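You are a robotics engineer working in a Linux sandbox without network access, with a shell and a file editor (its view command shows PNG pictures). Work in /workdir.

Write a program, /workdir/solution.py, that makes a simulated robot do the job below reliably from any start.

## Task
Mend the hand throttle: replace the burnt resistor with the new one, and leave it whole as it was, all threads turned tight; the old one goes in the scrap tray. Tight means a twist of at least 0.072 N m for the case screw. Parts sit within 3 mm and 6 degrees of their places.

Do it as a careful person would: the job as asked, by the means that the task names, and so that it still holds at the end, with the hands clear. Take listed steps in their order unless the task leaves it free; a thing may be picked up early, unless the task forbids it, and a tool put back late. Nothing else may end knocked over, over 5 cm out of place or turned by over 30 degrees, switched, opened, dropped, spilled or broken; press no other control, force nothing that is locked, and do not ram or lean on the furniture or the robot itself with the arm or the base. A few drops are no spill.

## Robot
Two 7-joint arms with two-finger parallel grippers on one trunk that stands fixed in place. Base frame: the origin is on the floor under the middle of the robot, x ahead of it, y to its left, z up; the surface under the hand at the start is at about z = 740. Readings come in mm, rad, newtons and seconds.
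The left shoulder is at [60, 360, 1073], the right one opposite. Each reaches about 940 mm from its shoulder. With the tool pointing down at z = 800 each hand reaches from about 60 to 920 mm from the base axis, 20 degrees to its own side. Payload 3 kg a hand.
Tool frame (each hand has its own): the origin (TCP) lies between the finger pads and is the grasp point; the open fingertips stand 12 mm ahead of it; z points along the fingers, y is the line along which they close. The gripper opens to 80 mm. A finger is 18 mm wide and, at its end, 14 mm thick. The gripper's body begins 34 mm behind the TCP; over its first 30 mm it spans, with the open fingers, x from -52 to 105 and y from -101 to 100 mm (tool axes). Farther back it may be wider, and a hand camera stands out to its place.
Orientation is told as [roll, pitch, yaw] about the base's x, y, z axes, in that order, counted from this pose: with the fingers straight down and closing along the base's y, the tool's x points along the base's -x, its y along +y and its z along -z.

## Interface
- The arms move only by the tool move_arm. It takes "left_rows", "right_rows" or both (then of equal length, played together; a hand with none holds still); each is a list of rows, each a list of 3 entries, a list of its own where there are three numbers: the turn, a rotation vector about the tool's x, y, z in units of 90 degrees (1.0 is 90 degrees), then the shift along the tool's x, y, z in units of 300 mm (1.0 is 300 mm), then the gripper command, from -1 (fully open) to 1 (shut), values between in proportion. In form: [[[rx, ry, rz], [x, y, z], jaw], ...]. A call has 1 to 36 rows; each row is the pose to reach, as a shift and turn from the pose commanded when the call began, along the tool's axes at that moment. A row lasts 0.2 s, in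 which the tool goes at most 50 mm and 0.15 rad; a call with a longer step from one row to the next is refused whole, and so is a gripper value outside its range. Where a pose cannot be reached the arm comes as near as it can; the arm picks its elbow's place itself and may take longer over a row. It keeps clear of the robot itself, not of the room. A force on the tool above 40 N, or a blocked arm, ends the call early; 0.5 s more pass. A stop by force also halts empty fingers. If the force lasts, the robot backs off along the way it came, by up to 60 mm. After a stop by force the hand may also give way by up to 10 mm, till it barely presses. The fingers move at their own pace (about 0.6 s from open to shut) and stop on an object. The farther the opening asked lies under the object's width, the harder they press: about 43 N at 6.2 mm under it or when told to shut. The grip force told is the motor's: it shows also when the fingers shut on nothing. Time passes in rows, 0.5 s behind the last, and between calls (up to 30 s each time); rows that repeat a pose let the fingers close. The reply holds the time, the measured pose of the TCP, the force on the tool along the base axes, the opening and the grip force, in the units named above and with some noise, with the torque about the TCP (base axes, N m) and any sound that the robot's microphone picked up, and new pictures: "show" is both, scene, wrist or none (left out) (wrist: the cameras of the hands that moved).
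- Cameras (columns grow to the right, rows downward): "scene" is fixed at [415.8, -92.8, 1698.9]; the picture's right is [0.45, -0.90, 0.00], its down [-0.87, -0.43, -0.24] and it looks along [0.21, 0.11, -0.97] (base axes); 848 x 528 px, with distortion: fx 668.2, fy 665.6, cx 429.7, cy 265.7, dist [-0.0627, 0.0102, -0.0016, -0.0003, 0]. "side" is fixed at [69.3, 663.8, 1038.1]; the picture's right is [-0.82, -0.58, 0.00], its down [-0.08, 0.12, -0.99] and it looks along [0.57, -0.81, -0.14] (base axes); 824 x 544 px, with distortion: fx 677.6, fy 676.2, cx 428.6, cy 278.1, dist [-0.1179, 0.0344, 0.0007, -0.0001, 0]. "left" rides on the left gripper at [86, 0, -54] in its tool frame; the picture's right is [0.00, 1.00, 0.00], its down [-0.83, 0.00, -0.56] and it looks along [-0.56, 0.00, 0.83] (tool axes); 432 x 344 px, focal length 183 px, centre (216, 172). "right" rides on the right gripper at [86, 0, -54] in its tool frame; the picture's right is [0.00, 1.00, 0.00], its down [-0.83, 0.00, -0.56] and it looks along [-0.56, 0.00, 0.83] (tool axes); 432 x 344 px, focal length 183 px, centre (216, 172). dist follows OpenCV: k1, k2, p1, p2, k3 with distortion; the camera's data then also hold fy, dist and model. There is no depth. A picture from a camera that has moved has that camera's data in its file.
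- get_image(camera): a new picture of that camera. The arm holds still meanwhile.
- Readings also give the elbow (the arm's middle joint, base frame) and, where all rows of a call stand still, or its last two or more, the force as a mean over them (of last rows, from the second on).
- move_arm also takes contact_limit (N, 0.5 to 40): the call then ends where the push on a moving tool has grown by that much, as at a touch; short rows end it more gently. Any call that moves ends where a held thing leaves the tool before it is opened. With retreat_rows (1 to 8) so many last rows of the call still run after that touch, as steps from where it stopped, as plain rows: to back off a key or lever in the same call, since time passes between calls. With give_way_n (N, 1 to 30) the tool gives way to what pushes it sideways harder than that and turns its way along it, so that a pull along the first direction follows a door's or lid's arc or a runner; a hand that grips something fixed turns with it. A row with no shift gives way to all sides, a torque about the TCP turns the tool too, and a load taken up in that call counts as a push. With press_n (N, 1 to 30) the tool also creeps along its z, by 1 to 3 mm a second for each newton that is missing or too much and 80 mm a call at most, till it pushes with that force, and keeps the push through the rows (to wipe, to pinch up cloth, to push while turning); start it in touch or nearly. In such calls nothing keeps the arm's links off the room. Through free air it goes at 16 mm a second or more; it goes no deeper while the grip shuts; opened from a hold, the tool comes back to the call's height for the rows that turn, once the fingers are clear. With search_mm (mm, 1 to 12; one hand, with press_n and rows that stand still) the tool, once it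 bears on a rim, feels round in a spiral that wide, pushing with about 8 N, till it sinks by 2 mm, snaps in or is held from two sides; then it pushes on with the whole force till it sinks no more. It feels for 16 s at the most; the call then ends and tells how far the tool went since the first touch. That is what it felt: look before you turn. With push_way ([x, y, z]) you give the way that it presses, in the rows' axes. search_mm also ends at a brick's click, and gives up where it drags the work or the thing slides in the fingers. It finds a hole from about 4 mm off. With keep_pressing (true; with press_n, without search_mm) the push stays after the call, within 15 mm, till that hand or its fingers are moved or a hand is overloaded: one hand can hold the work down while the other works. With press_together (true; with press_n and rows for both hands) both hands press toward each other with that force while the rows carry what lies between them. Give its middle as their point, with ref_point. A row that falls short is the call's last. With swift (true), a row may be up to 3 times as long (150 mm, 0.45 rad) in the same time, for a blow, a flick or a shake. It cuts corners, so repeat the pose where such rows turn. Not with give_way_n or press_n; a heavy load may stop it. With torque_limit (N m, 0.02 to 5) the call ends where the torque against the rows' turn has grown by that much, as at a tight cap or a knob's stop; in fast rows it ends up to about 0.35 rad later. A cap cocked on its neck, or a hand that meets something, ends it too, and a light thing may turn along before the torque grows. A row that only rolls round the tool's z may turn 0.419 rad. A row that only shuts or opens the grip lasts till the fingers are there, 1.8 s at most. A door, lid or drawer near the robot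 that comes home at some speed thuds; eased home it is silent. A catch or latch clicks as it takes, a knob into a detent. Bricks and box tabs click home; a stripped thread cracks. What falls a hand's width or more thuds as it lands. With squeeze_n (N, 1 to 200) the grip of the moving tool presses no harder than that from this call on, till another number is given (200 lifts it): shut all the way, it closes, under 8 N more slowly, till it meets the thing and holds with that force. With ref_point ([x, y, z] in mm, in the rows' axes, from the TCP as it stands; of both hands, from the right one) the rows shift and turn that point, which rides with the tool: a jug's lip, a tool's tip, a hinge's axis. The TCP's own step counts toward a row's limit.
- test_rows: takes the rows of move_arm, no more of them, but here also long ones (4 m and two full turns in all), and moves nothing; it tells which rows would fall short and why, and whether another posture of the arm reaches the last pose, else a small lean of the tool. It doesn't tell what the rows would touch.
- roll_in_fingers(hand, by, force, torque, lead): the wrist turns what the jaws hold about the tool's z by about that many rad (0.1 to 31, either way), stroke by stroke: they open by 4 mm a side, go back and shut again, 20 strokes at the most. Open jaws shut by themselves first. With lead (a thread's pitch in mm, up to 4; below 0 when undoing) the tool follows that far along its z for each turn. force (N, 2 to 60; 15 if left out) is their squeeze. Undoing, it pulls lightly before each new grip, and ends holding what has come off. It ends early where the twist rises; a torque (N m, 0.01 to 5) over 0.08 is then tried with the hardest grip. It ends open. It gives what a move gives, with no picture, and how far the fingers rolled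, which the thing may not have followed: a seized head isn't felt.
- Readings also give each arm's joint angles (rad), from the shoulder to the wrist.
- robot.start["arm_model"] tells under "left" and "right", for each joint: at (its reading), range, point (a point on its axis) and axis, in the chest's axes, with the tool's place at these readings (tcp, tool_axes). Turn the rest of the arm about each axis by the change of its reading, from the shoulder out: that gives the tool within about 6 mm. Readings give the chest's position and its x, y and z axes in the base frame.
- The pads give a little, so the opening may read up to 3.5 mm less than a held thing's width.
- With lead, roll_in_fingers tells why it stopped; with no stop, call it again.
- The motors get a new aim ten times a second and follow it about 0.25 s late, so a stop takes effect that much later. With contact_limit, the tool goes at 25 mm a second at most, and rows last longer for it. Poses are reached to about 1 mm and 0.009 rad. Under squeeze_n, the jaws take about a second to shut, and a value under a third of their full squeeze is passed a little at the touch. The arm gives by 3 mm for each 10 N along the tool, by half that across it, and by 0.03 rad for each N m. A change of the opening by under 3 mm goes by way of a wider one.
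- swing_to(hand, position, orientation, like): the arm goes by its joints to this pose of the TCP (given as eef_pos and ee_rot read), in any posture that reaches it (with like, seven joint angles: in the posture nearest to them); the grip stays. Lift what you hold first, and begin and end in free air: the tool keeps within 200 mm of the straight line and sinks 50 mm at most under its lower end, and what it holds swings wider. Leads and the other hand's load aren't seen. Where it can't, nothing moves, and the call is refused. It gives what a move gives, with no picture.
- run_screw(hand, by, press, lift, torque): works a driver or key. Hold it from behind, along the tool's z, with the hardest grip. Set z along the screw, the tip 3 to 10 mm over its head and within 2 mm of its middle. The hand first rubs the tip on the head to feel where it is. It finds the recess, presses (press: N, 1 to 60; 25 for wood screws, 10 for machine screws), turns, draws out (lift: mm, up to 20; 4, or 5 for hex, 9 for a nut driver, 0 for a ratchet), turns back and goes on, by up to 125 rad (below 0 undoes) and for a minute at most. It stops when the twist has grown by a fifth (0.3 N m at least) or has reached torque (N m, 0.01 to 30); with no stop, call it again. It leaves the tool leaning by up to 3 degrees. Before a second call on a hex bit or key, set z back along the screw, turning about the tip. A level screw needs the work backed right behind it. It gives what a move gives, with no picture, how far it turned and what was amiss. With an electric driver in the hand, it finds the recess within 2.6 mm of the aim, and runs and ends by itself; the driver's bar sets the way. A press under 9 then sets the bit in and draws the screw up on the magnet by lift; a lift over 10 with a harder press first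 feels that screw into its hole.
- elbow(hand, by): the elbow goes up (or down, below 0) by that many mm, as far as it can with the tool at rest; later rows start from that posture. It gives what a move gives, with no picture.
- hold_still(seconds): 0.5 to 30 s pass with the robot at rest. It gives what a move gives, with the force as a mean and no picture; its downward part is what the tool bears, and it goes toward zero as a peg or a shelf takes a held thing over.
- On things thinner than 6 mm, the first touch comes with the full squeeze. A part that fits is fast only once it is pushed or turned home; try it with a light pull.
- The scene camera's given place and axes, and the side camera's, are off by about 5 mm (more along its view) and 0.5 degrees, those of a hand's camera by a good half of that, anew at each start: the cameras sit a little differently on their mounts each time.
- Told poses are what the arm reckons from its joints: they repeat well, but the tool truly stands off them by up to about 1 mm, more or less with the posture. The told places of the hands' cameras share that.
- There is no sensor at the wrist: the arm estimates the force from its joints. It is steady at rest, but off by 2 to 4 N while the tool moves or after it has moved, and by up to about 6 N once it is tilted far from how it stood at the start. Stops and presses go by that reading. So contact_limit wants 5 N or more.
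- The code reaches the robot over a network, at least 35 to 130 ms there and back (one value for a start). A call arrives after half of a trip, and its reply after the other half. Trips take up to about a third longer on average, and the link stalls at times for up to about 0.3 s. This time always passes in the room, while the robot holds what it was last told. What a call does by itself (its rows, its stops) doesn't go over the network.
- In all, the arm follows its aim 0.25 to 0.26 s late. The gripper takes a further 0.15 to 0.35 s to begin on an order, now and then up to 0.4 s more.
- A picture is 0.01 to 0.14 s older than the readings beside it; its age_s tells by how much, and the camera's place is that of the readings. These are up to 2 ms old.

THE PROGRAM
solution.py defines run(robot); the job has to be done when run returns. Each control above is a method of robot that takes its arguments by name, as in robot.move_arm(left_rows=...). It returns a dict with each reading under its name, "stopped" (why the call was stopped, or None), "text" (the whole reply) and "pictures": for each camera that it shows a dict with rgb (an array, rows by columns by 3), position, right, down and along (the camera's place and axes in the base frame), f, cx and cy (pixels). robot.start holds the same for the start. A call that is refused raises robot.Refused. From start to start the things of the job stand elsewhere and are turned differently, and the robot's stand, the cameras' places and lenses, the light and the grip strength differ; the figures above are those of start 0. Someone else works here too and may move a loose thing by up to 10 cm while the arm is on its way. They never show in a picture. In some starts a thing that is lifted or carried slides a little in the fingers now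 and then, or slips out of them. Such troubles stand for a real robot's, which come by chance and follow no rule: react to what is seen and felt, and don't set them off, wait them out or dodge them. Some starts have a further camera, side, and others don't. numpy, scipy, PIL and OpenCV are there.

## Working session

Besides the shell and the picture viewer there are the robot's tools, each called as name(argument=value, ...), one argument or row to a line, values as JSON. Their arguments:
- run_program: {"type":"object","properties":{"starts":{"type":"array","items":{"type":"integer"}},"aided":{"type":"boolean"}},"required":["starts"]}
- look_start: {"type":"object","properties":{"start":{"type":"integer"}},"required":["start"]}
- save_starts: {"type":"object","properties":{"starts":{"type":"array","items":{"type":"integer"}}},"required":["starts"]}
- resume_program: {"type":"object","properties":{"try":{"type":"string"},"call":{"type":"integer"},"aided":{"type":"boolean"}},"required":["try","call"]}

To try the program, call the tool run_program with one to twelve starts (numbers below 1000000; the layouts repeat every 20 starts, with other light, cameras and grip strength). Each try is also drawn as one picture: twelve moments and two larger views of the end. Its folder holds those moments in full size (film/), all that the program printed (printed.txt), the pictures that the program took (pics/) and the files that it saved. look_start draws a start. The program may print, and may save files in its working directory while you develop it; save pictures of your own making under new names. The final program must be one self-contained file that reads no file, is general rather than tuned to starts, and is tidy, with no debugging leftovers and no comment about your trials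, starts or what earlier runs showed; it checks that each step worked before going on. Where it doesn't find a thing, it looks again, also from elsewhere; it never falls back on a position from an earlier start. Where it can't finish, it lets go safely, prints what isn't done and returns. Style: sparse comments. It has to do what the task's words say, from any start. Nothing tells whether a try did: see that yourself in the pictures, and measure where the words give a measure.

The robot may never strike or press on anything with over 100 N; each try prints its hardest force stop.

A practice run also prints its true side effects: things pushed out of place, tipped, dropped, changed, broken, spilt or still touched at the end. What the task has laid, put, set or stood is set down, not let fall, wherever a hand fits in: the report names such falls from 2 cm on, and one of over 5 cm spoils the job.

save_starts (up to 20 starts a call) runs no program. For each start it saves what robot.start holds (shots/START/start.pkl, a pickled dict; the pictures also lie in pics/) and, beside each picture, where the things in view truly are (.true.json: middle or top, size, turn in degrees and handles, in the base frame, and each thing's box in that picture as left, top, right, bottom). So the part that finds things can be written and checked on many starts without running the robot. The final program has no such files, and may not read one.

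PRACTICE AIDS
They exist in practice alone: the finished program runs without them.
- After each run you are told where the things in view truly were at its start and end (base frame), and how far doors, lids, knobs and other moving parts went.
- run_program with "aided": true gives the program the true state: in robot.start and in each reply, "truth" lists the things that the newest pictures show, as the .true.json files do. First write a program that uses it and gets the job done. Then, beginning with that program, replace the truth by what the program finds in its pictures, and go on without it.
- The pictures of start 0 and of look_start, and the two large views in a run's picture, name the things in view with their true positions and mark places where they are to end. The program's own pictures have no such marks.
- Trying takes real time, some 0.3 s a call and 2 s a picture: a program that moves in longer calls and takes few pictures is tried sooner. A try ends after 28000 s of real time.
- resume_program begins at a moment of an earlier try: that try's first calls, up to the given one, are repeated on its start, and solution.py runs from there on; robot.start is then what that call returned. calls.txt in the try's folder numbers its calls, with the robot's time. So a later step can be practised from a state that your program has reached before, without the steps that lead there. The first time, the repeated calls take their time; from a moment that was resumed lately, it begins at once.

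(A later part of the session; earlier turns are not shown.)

```bash
cd /workdir; cat src/s6_parts.py
```

```text
class Handling(Bench):
    """Picking parts up and putting them where they belong."""

    def __init__(self, robot):
        super().__init__(robot)
        self.refuge = self.hole = None

    def grips(self, arm, part, pose, grips, clutter=None):
        """The ways in which an arm can hold a part at a pose, each with a cost for awkwardness."""
        if part.period == 180:
            pose = Pose(pose.p, turn((0, 0, pose.yaw)) @ turn((0, -np.degrees(np.arcsin(pose.R[2, 0])), 0)))
        options, pads = [], (TIP - (7 if part is COVER else 3)) * UP
        for (rank, grip), flip, pitch in product(enumerate(grips), (0, 180), (0, -8, 8, -16, 16, -24, 24)):
            reach = (grip.width + MARGIN) / 2 + 14
            for roll in (0, -13, 13) if grip in BY_THE_SIDES else (0,):
                tool = pose * grip.tool * level(pads, flip) * Pose(R=turn((roll, pitch, 0))) * Pose(-pads)
                tool = tool.raised(max(0.0, 1.2 - tool(prism(rectangle(-9, 9, -reach, reach), TIP))[:, 2].min()))
                palm, spare, winding = tool(PALM), arm.spare(tool), abs(arm.winding(tool))
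                posts = np.reshape([tool.inverse(post.p) for post in self.posts], (-1, 3))
                if palm[:, 2].min() < 25 or inside(PALM[:, :2], posts, 19).any() or spare < 2 or winding > 145:
                    continue
                cost = 3 * rank + flip / 30 + abs(pitch) + abs(roll) / 2 + 2 * max(0, 12 - spare)
                cost += 0.3 * max(0, self.case.inverse(palm)[:, 0].max() - 185) + 0.5 * max(0, winding - 115)
                if clutter is not None:
                    x, y, z = tool.inverse(clutter).T
                    gap = np.max([abs(x) - 9, abs(y) - reach, grip.width / 2 - abs(y), 3 * (z - TIP)], 0).min()
                    cost += 12 * max(0, 3 - gap)
                options.append((cost, Grip(tool, grip.width, grip.fitting)))
        return options

    def choose_grip(self, arm, part, pose, failed):
        options = self.grips(arm, part, pose, part.grips, self.clutter(part, pose) if part.period == 180 else None)
        if not options:
            raise Trouble(f"the {part.name} is out of reach")

        def cost(option):
            offsets = [option[1].tool.inverse * tool for tool in failed]
            repeats = sum(length(offset.p) < 6 and abs(wrap(offset.yaw, 180)) < 30 for offset in offsets)
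            return option[0] + 40 * repeats + 20 * (part is NEW and not option[1].fitting)

        return min(options, key=cost)[1]

    def pick(self, arm, part, pose, grip):
        """Grips a part and lifts it to the carrying height."""
        arm.pinch(grip.tool, grip.width)
        arm.load, arm.held = part, part.in_hand(grip.tool, pose)
        arm.held.p[[0, 2]] += (arm.pose.inverse * grip.tool).p[[0, 2]]
        arm.go(arm.aim.raised(max(CARRY - pose(part.corners)[:, 2].min(), 10)), pace=7)

    def has_slid(self, arm, view):
        """Whether the part is seen to have slid in the fingers; if so, its hold is measured anew."""
        model = [(arm.held(corners), colour) for corners, colour in arm.load.pieces]
        _, unmoved = fit([view], model, view.tool, (1.5, 1, 1.5, 0, 1.5, 1), (2,))
        if unmoved > 0.75:
            return False
        pose, match = best(fit([view], model, view.tool.nudged((0, 0, 0, 0, pitch, 0)), (3, 1, 8, 1, 12, 3))
                           for pitch in (0, -12, 12))
        centres = [corners.mean(0) for corners, _ in model]
        pixels = np.linalg.norm(view.project(pose(centres)) - view.project(view.tool(centres)), axis=1).max()
        if match < max(0.6, unmoved + 0.2) or pixels < 4:
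            return False
        arm.held = view.tool.inverse * pose * arm.held
        return True

    def carry(self, arm, place):
        """Takes the held part to above a place. Returns the view from there."""
        tool = place * arm.held.inverse
        arm.travel(tool.raised(max(CARRY - place(arm.load.corners)[:, 2].min(), 10)), 0, pace=30)
        return arm.look()

    def lower(self, arm, place, stages=(8,), press=0.0, doubt=2.0):
        """Lowers the held part to the place. Returns whether it got there."""
        tool = place * arm.held.inverse
        for height in stages:
            if arm.feel(arm.steer(tool.raised(height))) > 2:
                return False
            if arm.load is TRIGGER and self.has_slid(arm, arm.look()):
                return False
        short = arm.feel(arm.steer(tool.raised(-press)), expected=press + 1.5)
        if short > 0.7:
            arm.move(arm.aim.raised(arm.pose.p[2] - arm.aim.p[2]))
        return short < press + doubt

    def set_down(self, arm, place, **how):
        if self.has_slid(arm, self.carry(arm, place)):
            self.carry(arm, place)
        if not self.lower(arm, place, **how):
            raise Miss(f"the {arm.load.name} did not go all the way down")
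        self.release(arm)

    def release(self, arm):
        if arm.load:
            self.seen[arm.load] = arm.pose * arm.held
        arm.let_go()

    def recover(self, arm):
        """Empties the hand after a miss."""
        try:
            if arm.holds():
                self.set_down(arm, self.refuge, stages=(), press=3, doubt=30)
                return
        except Miss:
            pass
        self.release(arm)

    def sits(self, arm, part, pose):
        """Whether a part is seen in its place, and is felt to be all the way down."""
        if not self.at_home(part, pose):
            return False
        for point, opening, flat in part.probes:
            for pitch in (0, -8, -16):
                tips = self.case(point) - flat * np.radians(pitch) * UP
                target = downward(tips, self.case.yaw, (0, pitch)) * Pose(-TIP * UP)
                if arm.spare(target) > 6:
                    break
            arm.open_on_the_way(opening)
            arm.travel(target.raised(14), 55)
            rise = arm.touch(target, doubt=6)
            arm.go(target.raised(20))
            if abs(rise) > 1.5:
                return False
        return True

    def handle(self, arm, part, pose, arms, deliver, failed, lifted=None):
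        """Picks a part up and delivers it, or lays it on the board if this arm or this grip will not do for that."""
        if self.at_home(part, pose):
            pose = self.case * part.home
        grip = self.choose_grip(arm, part, pose, failed)
        direct = deliver and arm in arms and (part in (BURNT, FALLEN) or grip.fitting and part.lies_on_board(pose))
        stays = direct and (part is FALLEN or part.lies_on_board(pose))
        self.refuge = pose if stays else self.free_place(arm, part, pose, part.in_hand(grip.tool, pose), arms[0])
        try:
            failed.append(grip.tool)
            self.pick(arm, part, pose, grip)
            failed.clear()
            if lifted and not lifted(arm, pose):
                return
            if direct:
                deliver(arm)
            else:
                self.set_down(arm, self.refuge, press=1.5, doubt=4)
        except Miss:
            self.recover(arm)

    def bring(self, part, arms, arrived, deliver=None, lifted=None):
        """Moves a part until it has arrived: by deliver with one of the arms, or else onto the board."""
        failed = []
        for _ in range(10):
            arm, pose = self.locate(part, arms, trusted=not failed)
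            if arrived(arm, pose):
                return
            self.handle(arm, part, pose, arms, deliver, failed, lifted)
        raise Trouble(f"the {part.name} would not go where it belongs")

    def home_arms(self, part):
        return self.arms_for(self.case * part.home * part.grips[0].tool)

    def put_back(self, part, **how):
        self.bring(part, self.home_arms(part), lambda arm, pose: self.sits(arm, part, pose),
                   lambda arm: self.set_down(arm, self.case * part.home, **how))

    def set_trigger(self, shell):
        """Turns the trigger on its pin to its rest, by shutting the fingers on its blade there."""
        arm = self.use(self.home_arms(TRIGGER)[0])
        self.find_case(arm, shell)

        def caught(angle):
            try:
                arm.pinch(self.case * PIVOT * level((0, 0, 0), angle) * BLADE_PINCH, TRIGGER.grips[0].width, 13)
                return True
            except Miss:
                return False
            finally:
                arm.let_go()

        if not any(all(map(caught, angles)) for angles in ((0,), (8, 0), (-8, 0), (16, 8, 0), (-16, -8, 0))):
            raise Trouble("the trigger could not be set straight")

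    def take_trigger_out(self):
        self.set_trigger(CASE)
        self.seen[TRIGGER] = self.case * PIVOT
        self.bring(TRIGGER, self.home_arms(TRIGGER), lambda arm, pose: TRIGGER.lies_on_board(pose))

    def see_tray(self, views):
        """Measures where the tray lies now. Returns whether it was recognised."""
        guesses = [self.seen[TRAY]] + [pose for pose, _ in spot(views[-1], TRAY, self.seen[TRAY].p, 170, count=1)]
        pose, match = best(fit(views, TRAY.pieces, guess, TRAY.slack, (10, 5, 2)) for guess in guesses)
        if match > 0.5:
            self.seen[TRAY] = pose
        return match > 0.5

    def scrap_burnt(self):
        arms = [self.right, self.left]

        def arrived(arm, pose):
            if self.over_case(pose.p) or not self.see_tray(self.views):
                return False
            return bool(np.all(abs(self.seen[TRAY].inverse(pose.p)) < (47, 35, 17)))

        def deliver(arm):
            for _ in range(3):
                tray = self.seen[TRAY]
                place = level(tray((0, 0, TRAY_FLOOR + BURNT.rest)), (arm.aim * arm.held).yaw)
                if not arm.reaches(place * arm.held.inverse):
                    break
                view = self.carry(arm, place)
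                view.hide([view.tool(arm.held(BURNT.corners))])
                if not self.see_tray([view]):
                    break
                if length(self.seen[TRAY].p - tray.p) < 6:
                    if self.lower(arm, place, press=3, doubt=4):
                        return self.release(arm)
                    break
            self.recover(arm)
            find_tray()

        def find_tray():
            _, tray = self.locate(TRAY, [self.right, self.left])
            arms[:] = sorted(self.arms_for(downward(tray.p + 20 * UP)), key=lambda arm: arm.sign)

        find_tray()
        self.seen[BURNT] = self.case * SEAT
        self.bring(BURNT, arms, arrived, deliver)

    def fit_new(self):
        def deliver(arm):
            seat = self.case * SEAT
            seat = seat.raised(STOP_TOP + 0.3 - (seat * BY_THE_ENDS.tool)((0, 0, TIP))[2])
            options = self.grips(arm, NEW, seat, [BY_THE_ENDS])
            if not options:
                raise Miss("the cradle is out of reach")
            tool = min(options, key=lambda option: option[0])[1].tool
            self.has_slid(arm, self.carry(arm, Pose(seat.p, tool.R @ arm.held.R)))
            for shift in (0, 1.3, -1.3):
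                place = Pose(seat((shift, 0, 0)), tool.R @ arm.held.R)
                self.carry(arm, place)
                if self.lower(arm, place, (9,), 0, 3.2):
                    return self.release(arm)
            raise Miss("the new resistor did not go between its stops")

        self.bring(NEW, self.home_arms(NEW), lambda arm, pose: self.sits(arm, NEW, pose), deliver)
```

```bash
cd /workdir; cat src/s7_screws.py; cat src/s1_head.py
```

```text
class Job(Handling):
    """The screws, and the order of the work."""

    def over_screw(self, arm, place, rise):
        """The tool's pose with the fingertips that high above the cover on either side of a screw."""
        return downward(self.case((*place, COVER_TOP + TIP + rise)), attitude(arm.aim)[2])

    def screw_arm(self, place):
        return self.use(self.arms_for(downward(self.case((*place, COVER_TOP + TIP))))[0])

    def feel_cover(self, arm, place):
        """The cover's height beside a screw, against its nominal height."""
        self.find_case(arm, THROTTLE)
        arm.open_on_the_way(15)
        arm.travel(self.over_screw(arm, place, 14), 55)
        base = arm.touch(self.over_screw(arm, place, 0))
        arm.go(self.over_screw(arm, place, 14))
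        return base

    def head_rise(self, arm, place, base):
        """How far a screw's head stands above its seated height, by touch."""
        arm.grip(0)
        rise = arm.touch(self.over_screw(arm, place, HEAD_TOP - COVER_TOP + 2.5), doubt=4) + 2.5
        arm.go(self.over_screw(arm, place, 14))
        return rise - base

    def straddle(self, arm, place, height):
        arm.grip(15)
        target = self.over_screw(arm, place, height + 1.3)
        arm.go(target.raised(6))
        arm.go(arm.steer(target), pace=4)

    def spin(self, arm, place, base, rise, goal):
        """Turns a screw with the fingers from one height of its head to another."""
        way = np.sign(rise - goal)
        arm.roll(arm.roll_room()[int(way < 0)])
        self.straddle(arm, place, base + rise)
        left_over = abs(rise - goal) / PITCH * 2 * np.pi
        while left_over > 0.3:
            angle = min(left_over, abs(arm.roll_room()[int(way > 0)]))
            left_over -= angle
            sunk = rise - np.clip(rise - way * angle / (2 * np.pi) * PITCH, 0, THREAD)
            rise -= sunk
            if arm.stroke(way * angle, sunk, back=left_over > 0.3):
                break
        arm.grip(15)
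        arm.go(self.over_screw(arm, place, 14))

    def turn_screw(self, place, goal, done):
        """Spins a screw until its head is felt at a height that will do. Returns the arm and the cover's height."""
        arm = self.screw_arm(place)
        for _ in range(4):
            base = self.feel_cover(arm, place)
            self.spin(arm, place, base, float(np.clip(self.head_rise(arm, place, base), 0, THREAD)), goal)
            if done(self.head_rise(arm, place, base)):
                return arm, base
        raise Trouble("a screw would not turn in its thread")

    def undo_screws(self):
        """Runs the screws out and rocks them free of their last thread. They stay in the cover."""
        for place in SCREWS:
            arm, base = self.turn_screw(place, THREAD + 0.8, lambda rise: rise > THREAD - 0.9)
            arm.roll(arm.roll_room()[1] - 2.2)
            self.straddle(arm, place, base + THREAD - 0.3)
            arm.rock()
            arm.grip(15)
            arm.go(arm.aim.raised(10))

    def take_cover_off(self):
        tries = []

        def arrived(arm, pose):
            if tries and self.at_home(COVER, pose):
                self.undo_screws()
                self.use(arm)
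            tries.append(pose)
            return COVER.lies_on_board(pose)

        def lifted(arm, pose):
            """Looks from a step aside whether the case has stayed. If it hangs from the cover, puts both back."""
            if not self.at_home(COVER, pose):
                return True
            above = arm.aim.raised(10)
            arm.go(above, above.shifted((0, 50 * arm.sign, 0)), pace=20)
            view, cover = arm.look(), arm.pose * arm.held
            view.hide([cover(corners) for corners, _ in COVER.pieces])
            if fit([view], CASE.pieces, self.case, (4, 4, 0, 0, 0, 3), (5, 3, 2))[1] > 0.4:
                return True
            arm.go(above, pace=20)
            self.lower(arm, pose, (), 1)
            self.release(arm)
            return False

        self.seen[COVER] = self.case
        self.bring(COVER, self.home_arms(COVER), arrived, lifted=lifted)

    def tighten_by_hand(self, place):
        """Returns whether the fingers were strong enough to bring a seated screw up to its twist."""
        if max(arm.strength for arm in self.arms) < FIRM_GRIP:
            return False
        arm = self.screw_arm(place)
        base = self.feel_cover(arm, place)
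        arm.roll(arm.roll_room()[0] + 1.0)
        self.straddle(arm, place, base)
        stopped = arm.tool("roll_in_fingers", by=6.0, force=60, lead=0.01, torque=TWIST)
        arm.jaw = 1 - arm.opening / 40
        arm.go(downward(arm.aim.p + 14 * UP, attitude(arm.aim)[2]))
        return "torque asked" in (stopped or "")

    def hover(self, arm, point, height):
        """Holds the tool upright with the screwdriver's tip above a point."""
        tool = downward((0, 0, 0), self.case.yaw)
        arm.travel(tool.shifted(point + height * UP - tool(arm.held.p)), SHANK + BLOCK_TOP + 12, pace=30)

    def find_tip(self, arm, view, span):
        tip, steps = view.tool * arm.held, range(-span, span + 1, 4)
        pose, match = best(fit([view], DRIVER_TIP, tip.nudged((x, y, 0, 0, 0, 0)), (12, 8, 0, 0, 0, 0), (6, 3, 2))
                           for x, y in product(steps, steps))
        if match > 0.5:
            point = view.tool.inverse(pose.p)
            axis = np.cross(UP, point / length(point))
            arm.held = Pose(point, turn(np.degrees(axis)) @ FINGERS_DOWN)

    def gauge_driver(self, arm):
        """Measures where the tip of the held screwdriver is: how far down by touching the board, the rest by eye."""
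        bare = self.case((-10, 95, 0))
        self.hover(arm, bare, 24)
        arm.feel(arm.aim.raised(-34))
        arm.held.p *= arm.pose.p[2] / arm.held.p[2]
        self.hover(arm, bare, 24)
        self.find_tip(arm, arm.look(), 16)

    def see_hole(self, view):
        pose, match = fit([view], BLOCK_HOLE, self.hole, (8, 8, 0, 0, 0, 0), (8, 4, 2))
        if match > 0.6:
            self.hole = pose

    def hold_driver(self, arm):
        arm.load, arm.held, self.refuge = DRIVER, Pose(SHANK * UP, FINGERS_DOWN), self.hole

    def take_driver(self, arm, driver):
        tool = downward(driver.p, self.case.yaw)
        self.hole = level(driver.p * (1, 1, 0), self.case.yaw)
        arm.open_on_the_way(60)
        arm.travel(tool.raised(45))
        arm.pinch(tool, DRIVER_WIDTH, 28)
        self.hold_driver(arm)
        arm.go(arm.aim.raised(BLOCK_TOP + 25), pace=7)
        self.see_hole(arm.look())

    def swing_upright(self, arm):
        """Turns the screwdriver in a light grip until it points along the fingers, with its tip against the block."""
        along, _, ahead = (arm.held * LYING)(-UP) - arm.held.p
        side, lean = np.sign(along), np.degrees(np.arccos(ahead)) - 33
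        upright = self.hole * downward((0, -side * (BLOCK_SIDE + 2.5), SHANK + 9), -90)
        tilted = upright.nudged((0, 0, 0, 0, -side * lean, 0))
        start = tilted.shifted(self.hole.R @ (0, -side * 55, 0))
        arm.travel(start, SHANK + BLOCK_TOP + 12, pace=20)
        arm.grip(0, squeeze_n=8)
        arm.go(tilted, upright, pace=5)
        arm.grip(0, squeeze_n=200)
        self.hold_driver(arm)
        arm.go(Pose(start.p, upright.R))

    def drive(self, arm, place):
        """Returns whether the screwdriver has brought a screw up to its twist."""
        self.gauge_driver(arm)
        head = self.case((*place, HEAD_TOP))
        self.hover(arm, head, 20)
        if arm.feel(arm.steer(arm.aim.raised(-14))) > 2:
            arm.go(arm.aim.raised(25))
            return False
        stopped = arm.tool("run_screw", by=7.0, press=10, lift=4, torque=TWIST + 0.02)
        arm.go(arm.aim.raised(15))
        return "twist" in (stopped or "")

    def return_driver(self, arm):
        """Stands the screwdriver in its block. Once its tip is well inside the hole, any stop is the bottom."""
        self.gauge_driver(arm)
        self.hover(arm, self.hole.p, BLOCK_TOP + 25)
        view = arm.look()
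        self.find_tip(arm, view, 4)
        self.see_hole(view)
        place = level(self.hole.p, (arm.aim * arm.held).yaw)
        arm.go((place * arm.held.inverse).raised(BLOCK_TOP + 22))
        if self.lower(arm, place, (BLOCK_TOP + 3, BLOCK_TOP - 10), 0, BLOCK_TOP):
            arm.width += 12
            arm.let_go(45)
        else:
            arm.go(arm.aim.raised(30))

    def tighten_with_driver(self, slack):
        """Tightens the slack screws and puts the screwdriver back, picking it up again whenever it falls."""
        arm, failed, drives = self.use(self.left), [], 4 + len(slack)
        self.find_case(arm, THROTTLE)
        for _ in range(18):
            try:
                if arm.load and slack and drives:
                    drives -= 1
                    if self.drive(arm, slack[0]):
                        slack.pop(0)
                elif arm.load:
                    self.return_driver(arm)
                elif driver := self.find_driver(self.use(arm)):
                    if not (slack and drives) and driver.p[2] < SHANK + 7:
                        return
                    self.take_driver(arm, driver)
                elif self.hole:
                    self.posts.clear()
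                    finder, pose = self.locate(FALLEN, [arm], trusted=False)
                    self.handle(finder, FALLEN, pose, [arm], self.swing_upright, failed)
                else:
                    raise Trouble("the screwdriver was not found")
            except Miss:
                if not arm.holds():
                    arm.let_go(45)
        raise Trouble("the screwdriver would not go back into its block")

    def tighten_screws(self):
        for place in SCREWS:
            self.turn_screw(place, -0.9, lambda rise: rise < 0.7)
        slack = [place for place in SCREWS if not self.tighten_by_hand(place)]
        if slack:
            self.tighten_with_driver(slack)
        if slack:
            raise Trouble("a screw could not be brought up to its twist")

    def get_ready(self):
        self.find_throttle()
        self.calibrate(self.right)
        self.calibrate(self.left)
        self.find_driver(self.left)

    def steps(self):
        return [("find the throttle", self.get_ready),
                ("undo the screws", self.undo_screws),
                ("take the cover off", self.take_cover_off),
                ("take the trigger out", self.take_trigger_out),
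                ("scrap the burnt resistor", self.scrap_burnt),
                ("fit the new resistor", self.fit_new),
                ("put the trigger back", lambda: self.put_back(TRIGGER, stages=(22, 13))),
                ("put the cover back", lambda: self.put_back(COVER, stages=(15, 6), press=2)),
                ("tighten the screws", self.tighten_screws),
                ("set the trigger straight", lambda: self.set_trigger(THROTTLE))]

    def clear_hands(self):
        for arm in self.arms:
            with suppress(Trouble, self.robot.Refused):
                if arm.load:
                    self.recover(arm)
                arm.park()


def run(robot):
    job = Job(robot)
    steps = job.steps()
    try:
        while steps:
            steps[0][1]()
            steps.pop(0)
    except (Trouble, robot.Refused) as trouble:
        print(f"Stopped because {trouble}. Not done: {', '.join(name for name, _ in steps)}.")
    job.clear_hands()
"""Mends the hand throttle: opens it, swaps the resistor, closes it and tightens its screws."""
from contextlib import suppress
from dataclasses import dataclass
from itertools import chain, product

import cv2
import numpy as np
from scipy.optimize import least_squares
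from scipy.spatial.transform import Rotation

UP = np.array([0.0, 0.0, 1.0])
FINGERS_DOWN = np.diag([-1.0, 1.0, -1.0])


class Trouble(Exception):
    """A step that could not be done."""


class Miss(Trouble):
    """A move that went wrong and may be tried again."""


class Pose:
    """A rigid frame. Calling it maps points from that frame to its parent."""

    def __init__(self, p=(0, 0, 0), R=None):
        self.p = np.array(p, float)
        self.R = np.eye(3) if R is None else np.array(R, float)

    def __call__(self, points):
        return np.asarray(points, float) @ self.R.T + self.p

    def __mul__(self, other):
        return Pose(self(other.p), self.R @ other.R)

    @property
    def inverse(self):
        return Pose(-self.p @ self.R, self.R.T)

    @property
    def yaw(self):
        return np.degrees(np.arctan2(self.R[1, 0], self.R[0, 0]))

    @property
    def spin(self):
        return Rotation.from_matrix(self.R).as_rotvec()

    @property
    def lean(self):
        return np.degrees(np.arccos(min(1.0, abs(self.R[2, 2]))))

    def shifted(self, by):
        return Pose(self.p + by, self.R)

    def raised(self, by):
        return self.shifted(by * UP)

    def nudged(self, step):
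        """Shifts (mm) and turns (degrees) along and about the frame's own axes."""
        return self * Pose(step[:3], turn(step[3:]))


def turn(degrees):
    return Rotation.from_rotvec(np.radians(degrees)).as_matrix()


def level(p, yaw=0.0):
    return Pose(p, turn(yaw * UP))


def downward(p, yaw=0.0, tilt=(0.0, 0.0)):
    """A tool pose with the fingers down, turned by yaw and then tilted about x and y."""
    return Pose(p, turn((*tilt, 0.0)) @ turn(yaw * UP) @ FINGERS_DOWN)


def attitude(tool):
    """The two tilt angles and the yaw from which downward builds this tool pose."""
    axis = np.cross(-UP, tool.R[:, 2])
    tilt = axis * tool.lean / max(length(axis), 1e-9)
    return np.array([tilt[0], tilt[1], Pose(R=turn(tilt).T @ tool.R @ FINGERS_DOWN).yaw])


def wrap(degrees, period=360):
    return (degrees + period / 2) % period - period / 2


def length(vector):
    return float(np.linalg.norm(vector))


def distance_to(pose, others):
    """How far it is along the board from a pose to the nearest of the others."""
    return min((length((pose.p - other.p)[:2]) for other in others), default=np.inf)


def circle(x, y, radius, corners=20):
    angles = np.arange(corners) * 2 * np.pi / corners
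    return np.column_stack([x + radius * np.cos(angles), y + radius * np.sin(angles)])


def slot(start, end, radius):
    return np.vstack([circle(*start, radius, 12), circle(*end, radius, 12)])


def rectangle(x0, x1, y0, y1):
    return np.array([(x0, y0), (x1, y0), (x1, y1), (x0, y1)], float)


def rounded(x, y, radius):
    return np.vstack([circle(a * (x - radius), b * (y - radius), radius, 16) for a, b in product((-1, 1), repeat=2)])


def prism(outline, *heights):
    return np.array([(x, y, z) for z in heights for x, y in outline], float)


def lathe(*rings):
    """A round piece, from its (height, radius) pairs."""
    return np.vstack([prism(circle(0, 0, radius), z) for z, radius in rings])


def rod(x0, x1, radius):
    return lathe((x0, radius), (x1, radius))[:, [2, 0, 1]]


def rim(outline, z, step=3.0):
    """Points along a closed outline."""
    sides = zip(outline, np.roll(outline, -1, 0))
    return prism(np.vstack([np.linspace(a, b, int(length(b - a) / step) + 2) for a, b in sides]), z)


@dataclass(eq=False)
class Grip:
    """Where the tool is when it holds a part, and how wide the part is there."""
    tool: Pose
    width: float
    fitting: bool = True


@dataclass(eq=False)
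class Part:
    """A thing's shape as convex pieces with their colours, and how it lies, is gripped and is fitted."""
    name: str
    pieces: list
    rest: float = 0.0
    period: float = 360
    slack: tuple = (20, 20, 20, 30, 30, 30)
    grips: tuple = ()
    home: Pose = None
    probes: tuple = ()
    heights: tuple = (0,)
    viewing_height: float = 70
    sure_match: float = 0.75

    def __post_init__(self):
        self.corners = np.vstack([corners for corners, _ in self.pieces])
        self.middle = (self.corners.min(0) + self.corners.max(0)) / 2

    def flat(self, pose):
        return level((*pose.p[:2], self.rest), pose.yaw)

    def swollen(self, pose):
        return np.vstack([pose(self.corners) + step for step in product((-1.5, 1.5), repeat=3)])

    def lies_on_board(self, pose):
        return abs(pose.p[2] - self.rest) < 0.1 and pose.lean < 0.1

    def in_hand(self, tool, pose):
        """The part's pose in the tool's frame. A rod's top is taken to be the side that faces the palm."""
        held = tool.inverse * pose
        if self.period == 180:
            axis = held.R[:, 0]
            side = np.cross(axis, UP) / length(axis[:2])
            held.R = np.column_stack([axis, side, np.cross(axis, side)])
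        return held
```

```bash
cd /workdir; cat src/s2_models.py src/s3_view.py
```

```text
# Lengths are in mm and heights count from the top of the work board.
BOARD_TOP = 746.0
TIP = 12.0
CARRY = 31.0
MARGIN = 7.5
FINGER = (prism(rectangle(-10, 10, -1, 15), -9, TIP),
          np.vstack([prism(rectangle(-11, 11, 5, 17), -2), prism(rectangle(-14, 14, 12, 32), -36)]))
PALM = prism(rectangle(-52, 105, -101, 100), -34)
MOUNT_SPREAD = (3, 3, 4, 0.4, 0.4, 0.4)
CALIBRATION_VIEWS = ((-170, 85, 10, 50), (-90, 75, 45, -40), (50, 110, 0, -60), (0, 85, 25, 0))

# The throttle's own frame: x from the handle to the head, y to the trigger's side.
OUTLINES = ([(27, -44.6), (83.1, -46.1), (91.3, -38), (91.3, 37.3), (83.3, 45.5), (29.2, 45.5), (25.8, 42.3),
             (25.4, -4.2)],
            [(27, -44.6), (25.4, -4.2), (-52.2, -16.5), (-60.3, -24.7), (-60.3, -48.2), (-50.8, -55.1)])
WORK_AREA = rectangle(-175, 160, -420, 420)
OUTLINE = np.array(OUTLINES[0] + OUTLINES[1][2:])
SEAM, COVER_TOP, HEAD_TOP = 13.0, 29.0, 33.0
SCREWS = ((37.5, 35.8), (-36.4, -33.2))
PITCH, THREAD = 0.8, 5.0
TWIST = 0.09
FIRM_GRIP = 28.0
PIVOT = level((38.3, 11.7, 3.0), -2.0)
SEAT = level((71.5, 0.0, 13.6), 90.0)
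STOP_TOP = 17.0
CASE_TOPS = np.vstack([rim(OUTLINE, SEAM), prism(circle(*PIVOT.p[:2], 2), 22),
                       *(prism(circle(*place, 6.5), 23) for place in SCREWS),
                       *(rim(rectangle(65, 78, y - 1, y + 1), STOP_TOP) for y in (-27, 27)),
                       *(rim(rectangle(62, 81, y - 2.5, y + 2.5), 15) for y in (-21.5, 21.5))])
BLADE = ((-6, 0.5), (-20, 1.5), (-32.1, 5), (-41.3, 12.7))
BLADE_PINCH = downward((-39.5, 11.2, 12 + TIP), -40)


def shell(bottom, top):
    return [(prism(outline, bottom, top), "green") for outline in OUTLINES]


THROTTLE = Part("throttle", shell(0, COVER_TOP - 0.6))
CASE = Part("case", shell(0, SEAM) + [(rod(-72, -59, 5) + (0, -37.1, 7.2), "black")]
            + [(prism(circle(*place, 6.5), 3, 23), None) for place in SCREWS])
COVER = Part("cover", shell(SEAM, COVER_TOP - 0.6), rest=-SEAM, home=Pose(), heights=(0, 13, 22), viewing_height=90,
             grips=(Grip(downward((-3, -28.6, COVER_TOP - 7.5 + TIP), 7.5), 38.6),),
             probes=[((*place, COVER_TOP), 15, 9) for place in SCREWS])
TRIGGER = Part("trigger", [(lathe((0, 7.25), (22.4, 7.25)), "black")]
               + [(prism(slot(start, end, 3.15), 0.5, 17.5), "black") for start, end in zip(BLADE, BLADE[1:])]
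               + [(prism(np.vstack([circle(5, -0.7, 3), circle(34.9, -5, 4)]), 20.2, 21.7), "copper")],
               home=PIVOT, heights=(0, 10), grips=(Grip(downward((-22, 2.3, 11.5 + TIP), 168.6), 6.2),),
               probes=[(PIVOT((0, 0, 22.1)), 0, 7)])

BY_THE_ENDS = Grip(downward((0, 0, TIP - 0.5), 90), 49.0)
BY_THE_SIDES = tuple(Grip(downward((x, 0, TIP - 3)), 11.8, fitting=False) for x in (-3, 14, -14, 25, -25))
RESISTOR = dict(rest=6.4, period=180, slack=(20, 20, 20, 0, 30, 30), home=SEAT, heights=(0, 7, 15),
                probes=[(SEAT((0, 0, 6.8)), 0, 2)])
NEW = Part("new resistor", [(rod(-21, 21, 5.9), "white"), (rod(-25, -21, 6.3), "warm"), (rod(21, 25, 6.3), "warm")],
           grips=(BY_THE_ENDS, *BY_THE_SIDES), **RESISTOR)
BURNT = Part("burnt resistor", [(rod(-25, -8, 6.1), "brown"), (rod(8, 25, 6.1), "brown"), (rod(-8, 8, 6.1), "black")],
             grips=(*BY_THE_SIDES, BY_THE_ENDS), **RESISTOR)

TRAY = Part("scrap tray", [(np.vstack([prism(rounded(51, 38, 6), 0), prism(rounded(54.8, 42, 8), 20.2)]), "red")],
            period=180, slack=(20, 20, 0, 0, 0, 30), viewing_height=100, sure_match=0.62)
TRAY_FLOOR = 4.0

# The screwdriver's frame has its origin in the handle, where it is gripped.
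SHANK = 74.0
DRIVER_WIDTH, DRIVER_TOP = 32.0, 97.0
DRIVER = Part("screwdriver", [(lathe((-21.5, 12.4), (-10, 16.4), (12, 17)), "black"),
                              (lathe((-30.5, 13), (-21.5, 13)), "yellow"),
                              (lathe((12, 17), (17.5, 14.2), (20.5, 6.6)), "yellow")], rest=SHANK, period=1)
DRIVER_TIP = [(lathe((0, 1), (3, 2.5), (12, 2.5)), "black"), (lathe((12, 2.5), (43, 2.5)), None)]
LYING = Pose(R=turn((0, -84, 0)))
FALLEN = Part("fallen screwdriver", [(LYING(corners), colour) for corners, colour in DRIVER.pieces]
              + [(LYING(corners - SHANK * UP), colour) for corners, colour in DRIVER_TIP],
              rest=17, slack=(20, 20, 20, 0, 30, 30), heights=(0, 15), viewing_height=90, sure_match=0.6,
              grips=(Grip(downward((0, 0, 0), 180, (0, -24)), DRIVER_WIDTH),))
BLOCK_TOP, BLOCK_SIDE = 35.0, 22.0
BLOCK_HOLE = [(lathe((BLOCK_TOP, 3.3)), "dark")]


def ramp(values, low, high):
    return np.clip((values - low) / (high - low), 0, 1).astype(np.float32)


def sample(image, pixels):
    pixels = np.nan_to_num(pixels).clip(-9999, 9999).astype(np.float32)
    return cv2.remap(image, pixels[..., 0], pixels[..., 1], cv2.INTER_LINEAR)


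def paint(mask, pixels, value=1):
    hull = cv2.convexHull(np.round(pixels.clip(-9999, 9999) * 16).astype(np.int32))
    cv2.fillConvexPoly(mask, hull, value, shift=4)


class View:
    """A picture with its camera, and colours taken relative to the blue work board."""

    def __init__(self, picture, floor, trim=None, tool=None, opening=0.0):
        self.picture, self.tool = picture, tool
        self.trim = np.zeros(6) if trim is None else trim
        u, _, vt = np.linalg.svd(np.array([picture[k] for k in ("right", "down", "along")]).T)
        self.told = Pose(picture["position"], u @ vt).raised(-floor)
        rgb = picture["rgb"].astype(np.float32)
        self.clear = np.zeros(rgb.shape[:2], np.float32)
        self.clear[2:-2, 2:-2] = 1
        if tool is not None:
            self.clear[int(0.92 * len(rgb)):] = 0
            self.hide([tool((piece + (0, opening / 2, 0)) * (1, side, 1)) for side in (-1, 1) for piece in FINGER])
        red, green, blue = rgb.transpose(2, 0, 1)
        board = (blue > 1.04 * red) & (green > 1.04 * red) & (green < 1.12 * blue) & (green > 80) & (self.clear > 0)
        self.rgb = rgb / (np.median(rgb[board], 0) if board.sum() > 500 else np.float32((140, 165, 180)))
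        self.maps = {}

    def hide(self, pieces):
        for points in pieces:
            paint(self.clear, self.project(points), 0)

    def camera(self, trim=None):
        return self.told.nudged(self.trim if trim is None else trim)

    def project(self, points, trim=None):
        seen = self.camera(trim).inverse(points)
        depth = np.maximum(seen[..., 2], 1.0)
        x, y = seen[..., 0] / depth, seen[..., 1] / depth
        lens = self.picture
        if lens.get("dist") is not None:
            k1, k2, p1, p2, k3 = lens["dist"]
            r2 = np.minimum(x * x + y * y, 1.0)
            scale = 1 + r2 * (k1 + r2 * (k2 + r2 * k3))
            x, y = (x * scale + 2 * p1 * x * y + p2 * (r2 + 2 * x * x),
                    y * scale + 2 * p2 * x * y + p1 * (r2 + 2 * y * y))
        return np.stack([lens["cx"] + lens["f"] * x, lens["cy"] + lens.get("fy", lens["f"]) * y], -1)

    def colour(self, name):
        """How much each pixel looks like the named material, from 0 to 1."""
        if not self.maps:
            red, green, blue = cv2.GaussianBlur(self.rgb, (0, 0), 0.6).transpose(2, 0, 1)
            light = (red + green + blue) / 3
            warmth = (red - blue) / (light + 0.08)
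            greenness = (green - np.maximum(red, blue)) / (light + 0.08)
            redness = (red - 2 * green + blue) / (light + 0.08)
            plain = ramp(greenness, 0.3, 0.05)
            dull = plain * ramp(redness, 0.6, 0.3)
            self.maps = {
                "green": 1 - plain,
                "red": ramp(redness, 0.6, 1.1),
                "black": ramp(light, 0.55, 0.3) * dull,
                "warm": ramp(warmth, 0.1, 0.4) * plain,
                "white": ramp(warmth, 0.08, 0.2) * ramp(warmth, 0.8, 0.6) * ramp(light, 0.5, 0.75),
                "copper": ramp(warmth, 0.1, 0.25) * ramp(light, 0.45, 0.7) * plain,
                "brown": ramp(warmth, 0.15, 0.35) * ramp(light, 1.0, 0.7) * dull,
                "yellow": ramp(warmth, 0.35, 0.55) * ramp(redness, -0.02, -0.12) * plain,
                "dark": ramp(light, 0.8, 0.3),
                "board": ramp(warmth, 0.25, 0.12) * plain * ramp(light, 0.15, 0.3),
            }
        return self.maps[name]


def silhouette(view, model, pose):
    """Points on the visible outline of a model's convex pieces, with pixels, outward normals and colours."""
    hulls, found = [], []
    for corners, _ in model:
        pixels = view.project(pose(corners))
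        order = cv2.convexHull(pixels.astype(np.float32), returnPoints=False)[:, 0]
        edges = np.roll(pixels[order], -1, 0) - pixels[order]
        spans = np.linalg.norm(edges, axis=1) + 1e-9
        normals = edges[:, ::-1] * (1, -1) / spans[:, None]
        normals *= np.sign(np.sum(normals * (pixels[order] - pixels.mean(0))))
        hulls.append((corners[order], pixels[order], spans, normals))
    for k, (corners, _, spans, normals) in enumerate(hulls):
        if model[k][1] is None:
            continue
        ends = np.cumsum(spans)
        marks = np.linspace(0, ends[-1], int(np.clip(ends[-1] / 3, 16, 200)), endpoint=False) + 0.01
        edge = np.searchsorted(ends, marks).clip(0, len(ends) - 1)
        left = (ends[edge] - marks)[:, None] / spans[edge, None]
        points = corners[edge] * left + np.roll(corners, -1, 0)[edge] * (1 - left)
        pixels, outward = view.project(pose(points)), normals[edge]
        keep = sample(view.clear, pixels + np.reshape([-3, 0, 3], (3, 1, 1)) * outward).min(0) > 0.9
        for other, (_, rim, _, rim_normals) in enumerate(hulls):
            if other != k:
                beyond = (pixels + 1.5 * outward) @ rim_normals.T - np.sum(rim * rim_normals, 1)
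                keep &= beyond.max(1) > 0.5
        if keep.any():
            found.append((points[keep], pixels[keep], outward[keep], model[k][1]))
    return found


def find_edges(view, pixels, normals, colour, reach):
    """For each outline pixel, how far outward the colour really ends and how clear that edge is."""
    offsets = np.arange(-2 * reach - 8, 2 * reach + 9) / 2
    line = pixels[:, None] + offsets[:, None] * normals[:, None]
    lines = [line + side * normals[:, None, ::-1] * (1, -1) for side in (-1, 0, 1)]
    strength = sum(sample(view.colour(colour), each) for each in lines) / 3
    step = cv2.filter2D(strength, -1, np.float32([[1, 1, 1, 1, 1, 0, -1, -1, -1, -1, -1]]) / 5)
    step *= cv2.erode(sample(view.clear, line), np.ones((1, 7), np.uint8))
    rough = (step * np.exp(-0.3 * (offsets / reach) ** 2) * (abs(offsets) <= reach)).argmax(1)
    rows = np.arange(len(pixels))
    rgb = sum(sample(view.rgb, each) for each in lines) / 3
    contrast = rgb[rows, (rough - 5).clip(0)] - rgb[rows, rough + 5]
    slope = -np.gradient(np.einsum("ijk,ik->ij", rgb, contrast), axis=1)
    slope = np.maximum(slope, 0) ** 3 * (abs(offsets - offsets[rough, None]) <= 2) + 1e-12
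    return slope @ offsets / slope.sum(1), ramp(step[rows, rough], 0.15, 0.5)


def fit(views, model, pose, slack=(5, 5, 0, 0, 0, 5), reach=(6, 3, 2), trim=None):
    """Fits a model's outline to pictures. Returns its pose and the share of the outline that matches.

    slack: how far the pose may be off along and about its own axes, 0 for fixed.
    trim: a camera's mounting error, to be fitted too and updated in place.
    """
    spread = np.concatenate([slack, np.zeros(6) if trim is None else MOUNT_SPREAD])
    free = np.flatnonzero(spread)
    state = np.concatenate([np.zeros(6), np.zeros(6) if trim is None else trim])
    match = 0.0
    for radius in reach:
        edges = []
        for view in views:
            for points, pixels, normals, colour in silhouette(view, model, pose.nudged(state[:6])):
                offsets, weights = find_edges(view, pixels, normals, colour, radius)
                edges.append((view, points, pixels + offsets[:, None] * normals, normals, weights))
        if sum(edge[4].sum() for edge in edges) < 5:
            return pose, 0.0
        weights = np.concatenate([edge[4] for edge in edges])

        def misses(values):
            state[free] = values
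            placed, mount = pose.nudged(state[:6]), None if trim is None else state[6:]
            return np.concatenate([np.sum((view.project(placed(points), mount) - seen) * normals, 1)
                                   for view, points, seen, normals, _ in edges])

        def cost(values):
            stray = 3 * values / spread[free]
            return np.concatenate([np.arcsinh(misses(values) * 5 / radius) * weights, stray * np.hypot(1, stray / 2)])

        solution = least_squares(cost, state[free].copy(), loss="soft_l1", max_nfev=20).x
        match = float(np.mean((abs(misses(solution)) < 1.2) & (weights > 0.3)))
        if trim is not None:
            trim[:] = state[6:]
    return pose.nudged(state[:6]), match


def best(fits):
    return max(fits, key=lambda each: each[1])


def inside(outline, points, margin=0.0):
    outline = np.float32(outline)
    depths = [cv2.pointPolygonTest(outline, (float(x), float(y)), True) for x, y in points[:, :2]]
    return np.array(depths) > -margin


def ground(centre, span, cell):
    """A square grid of points on the board."""
    steps = np.arange(-span, span + cell / 2, cell)
    x, y = np.meshgrid(centre[0] + steps, centre[1] + steps)
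    return np.stack([x, y, np.zeros_like(x)], -1)


def from_above(view, points, colour, heights):
    """A colour's strength over the points, at each of the heights."""
    pixels = [view.project(points + z * UP) for z in heights]
    return np.array([sample(view.colour(colour) * view.clear, each) for each in pixels])


def spot(view, part, centre, span, height=None, count=3):
    """Rough places of a part that lies level within span of the centre, the likeliest first."""
    radius = np.linalg.norm(part.corners[:, :2], axis=1).max()
    cell = float(np.clip(radius / 25, 1.5, 3))
    size = int((radius + 12) / cell)
    points = ground(centre, span, cell) + (part.rest if height is None else height) * UP
    shown = [(corners, colour, corners[:, 2].min() + np.ptp(corners[:, 2]) * np.array([0.15, 0.85]))
             for corners, colour in part.pieces if colour]
    layers = [from_above(view, points, colour, heights).min(0) for _, colour, heights in shown]
    around = 0.3 * from_above(view, points, "board", shown[0][2]).max(0) - layers[0]
    scores, yaws = np.full(points.shape[:2], -9.0), np.zeros(points.shape[:2])
    for yaw in np.arange(0, part.period, 7.5):
        masks = np.zeros((len(shown), 2 * size + 1, 2 * size + 1), np.float32)
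        for mask, (corners, _, _) in zip(masks, shown):
            paint(mask, level((0, 0, 0), yaw)(corners)[:, :2] / cell + size)
        distance = cv2.distanceTransform(np.uint8(masks.max(0) == 0), cv2.DIST_L2, 3) * cell
        ring = np.float32((distance > 4) & (distance < 11))
        score = cv2.filter2D(around, -1, ring / ring.sum(), borderType=cv2.BORDER_CONSTANT)
        for layer, mask in zip(layers, masks):
            score += cv2.filter2D(layer, -1, mask / masks.sum(), borderType=cv2.BORDER_CONSTANT)
        yaws[score > scores] = yaw
        scores = np.maximum(scores, score)
    places = []
    while len(places) < count and scores.max() > 0.45:
        at = np.unravel_index(scores.argmax(), scores.shape)
        places.append((level(points[at], yaws[at]), float(scores[at])))
        scores[np.linalg.norm(points - points[at], axis=-1) < max(20, radius / 2)] = -9
    return places


def bare_board(views, points, taken, ignored=None):
    """Which points of a grid are outside the taken patches and show nothing but board or the ignored piece."""
    bare = np.zeros(points.shape[:2], bool)
    for view in views:
        board = view.colour("board") * view.clear
        if ignored is not None:
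            paint(board, view.project(ignored))
        bare |= np.min([sample(board, view.project(points + z * UP)) for z in (1, 14)], 0) > 0.5
    bare = cv2.medianBlur(np.uint8(bare), 3)
    for patch in taken:
        paint(bare, (patch - points[0, 0])[:, :2] / length(points[0, 1] - points[0, 0]), 0)
    return bare


def clearance(views, centre, taken, ignored):
    """A function that tells how far points are from anything but bare board."""
    cell = 2.0
    points = ground(centre, 400, cell)
    bare = cv2.copyMakeBorder(bare_board(views, points, taken, ignored)[1:-1, 1:-1], 1, 1, 1, 1, cv2.BORDER_CONSTANT)
    distance = cv2.distanceTransform(bare, cv2.DIST_L2, 5) * cell

    def at(places):
        index = np.round((places[..., :2] - points[0, 0, :2]) / cell).astype(int).clip(0, len(points) - 1)
        return distance[index[..., 1], index[..., 0]]

    return at
```

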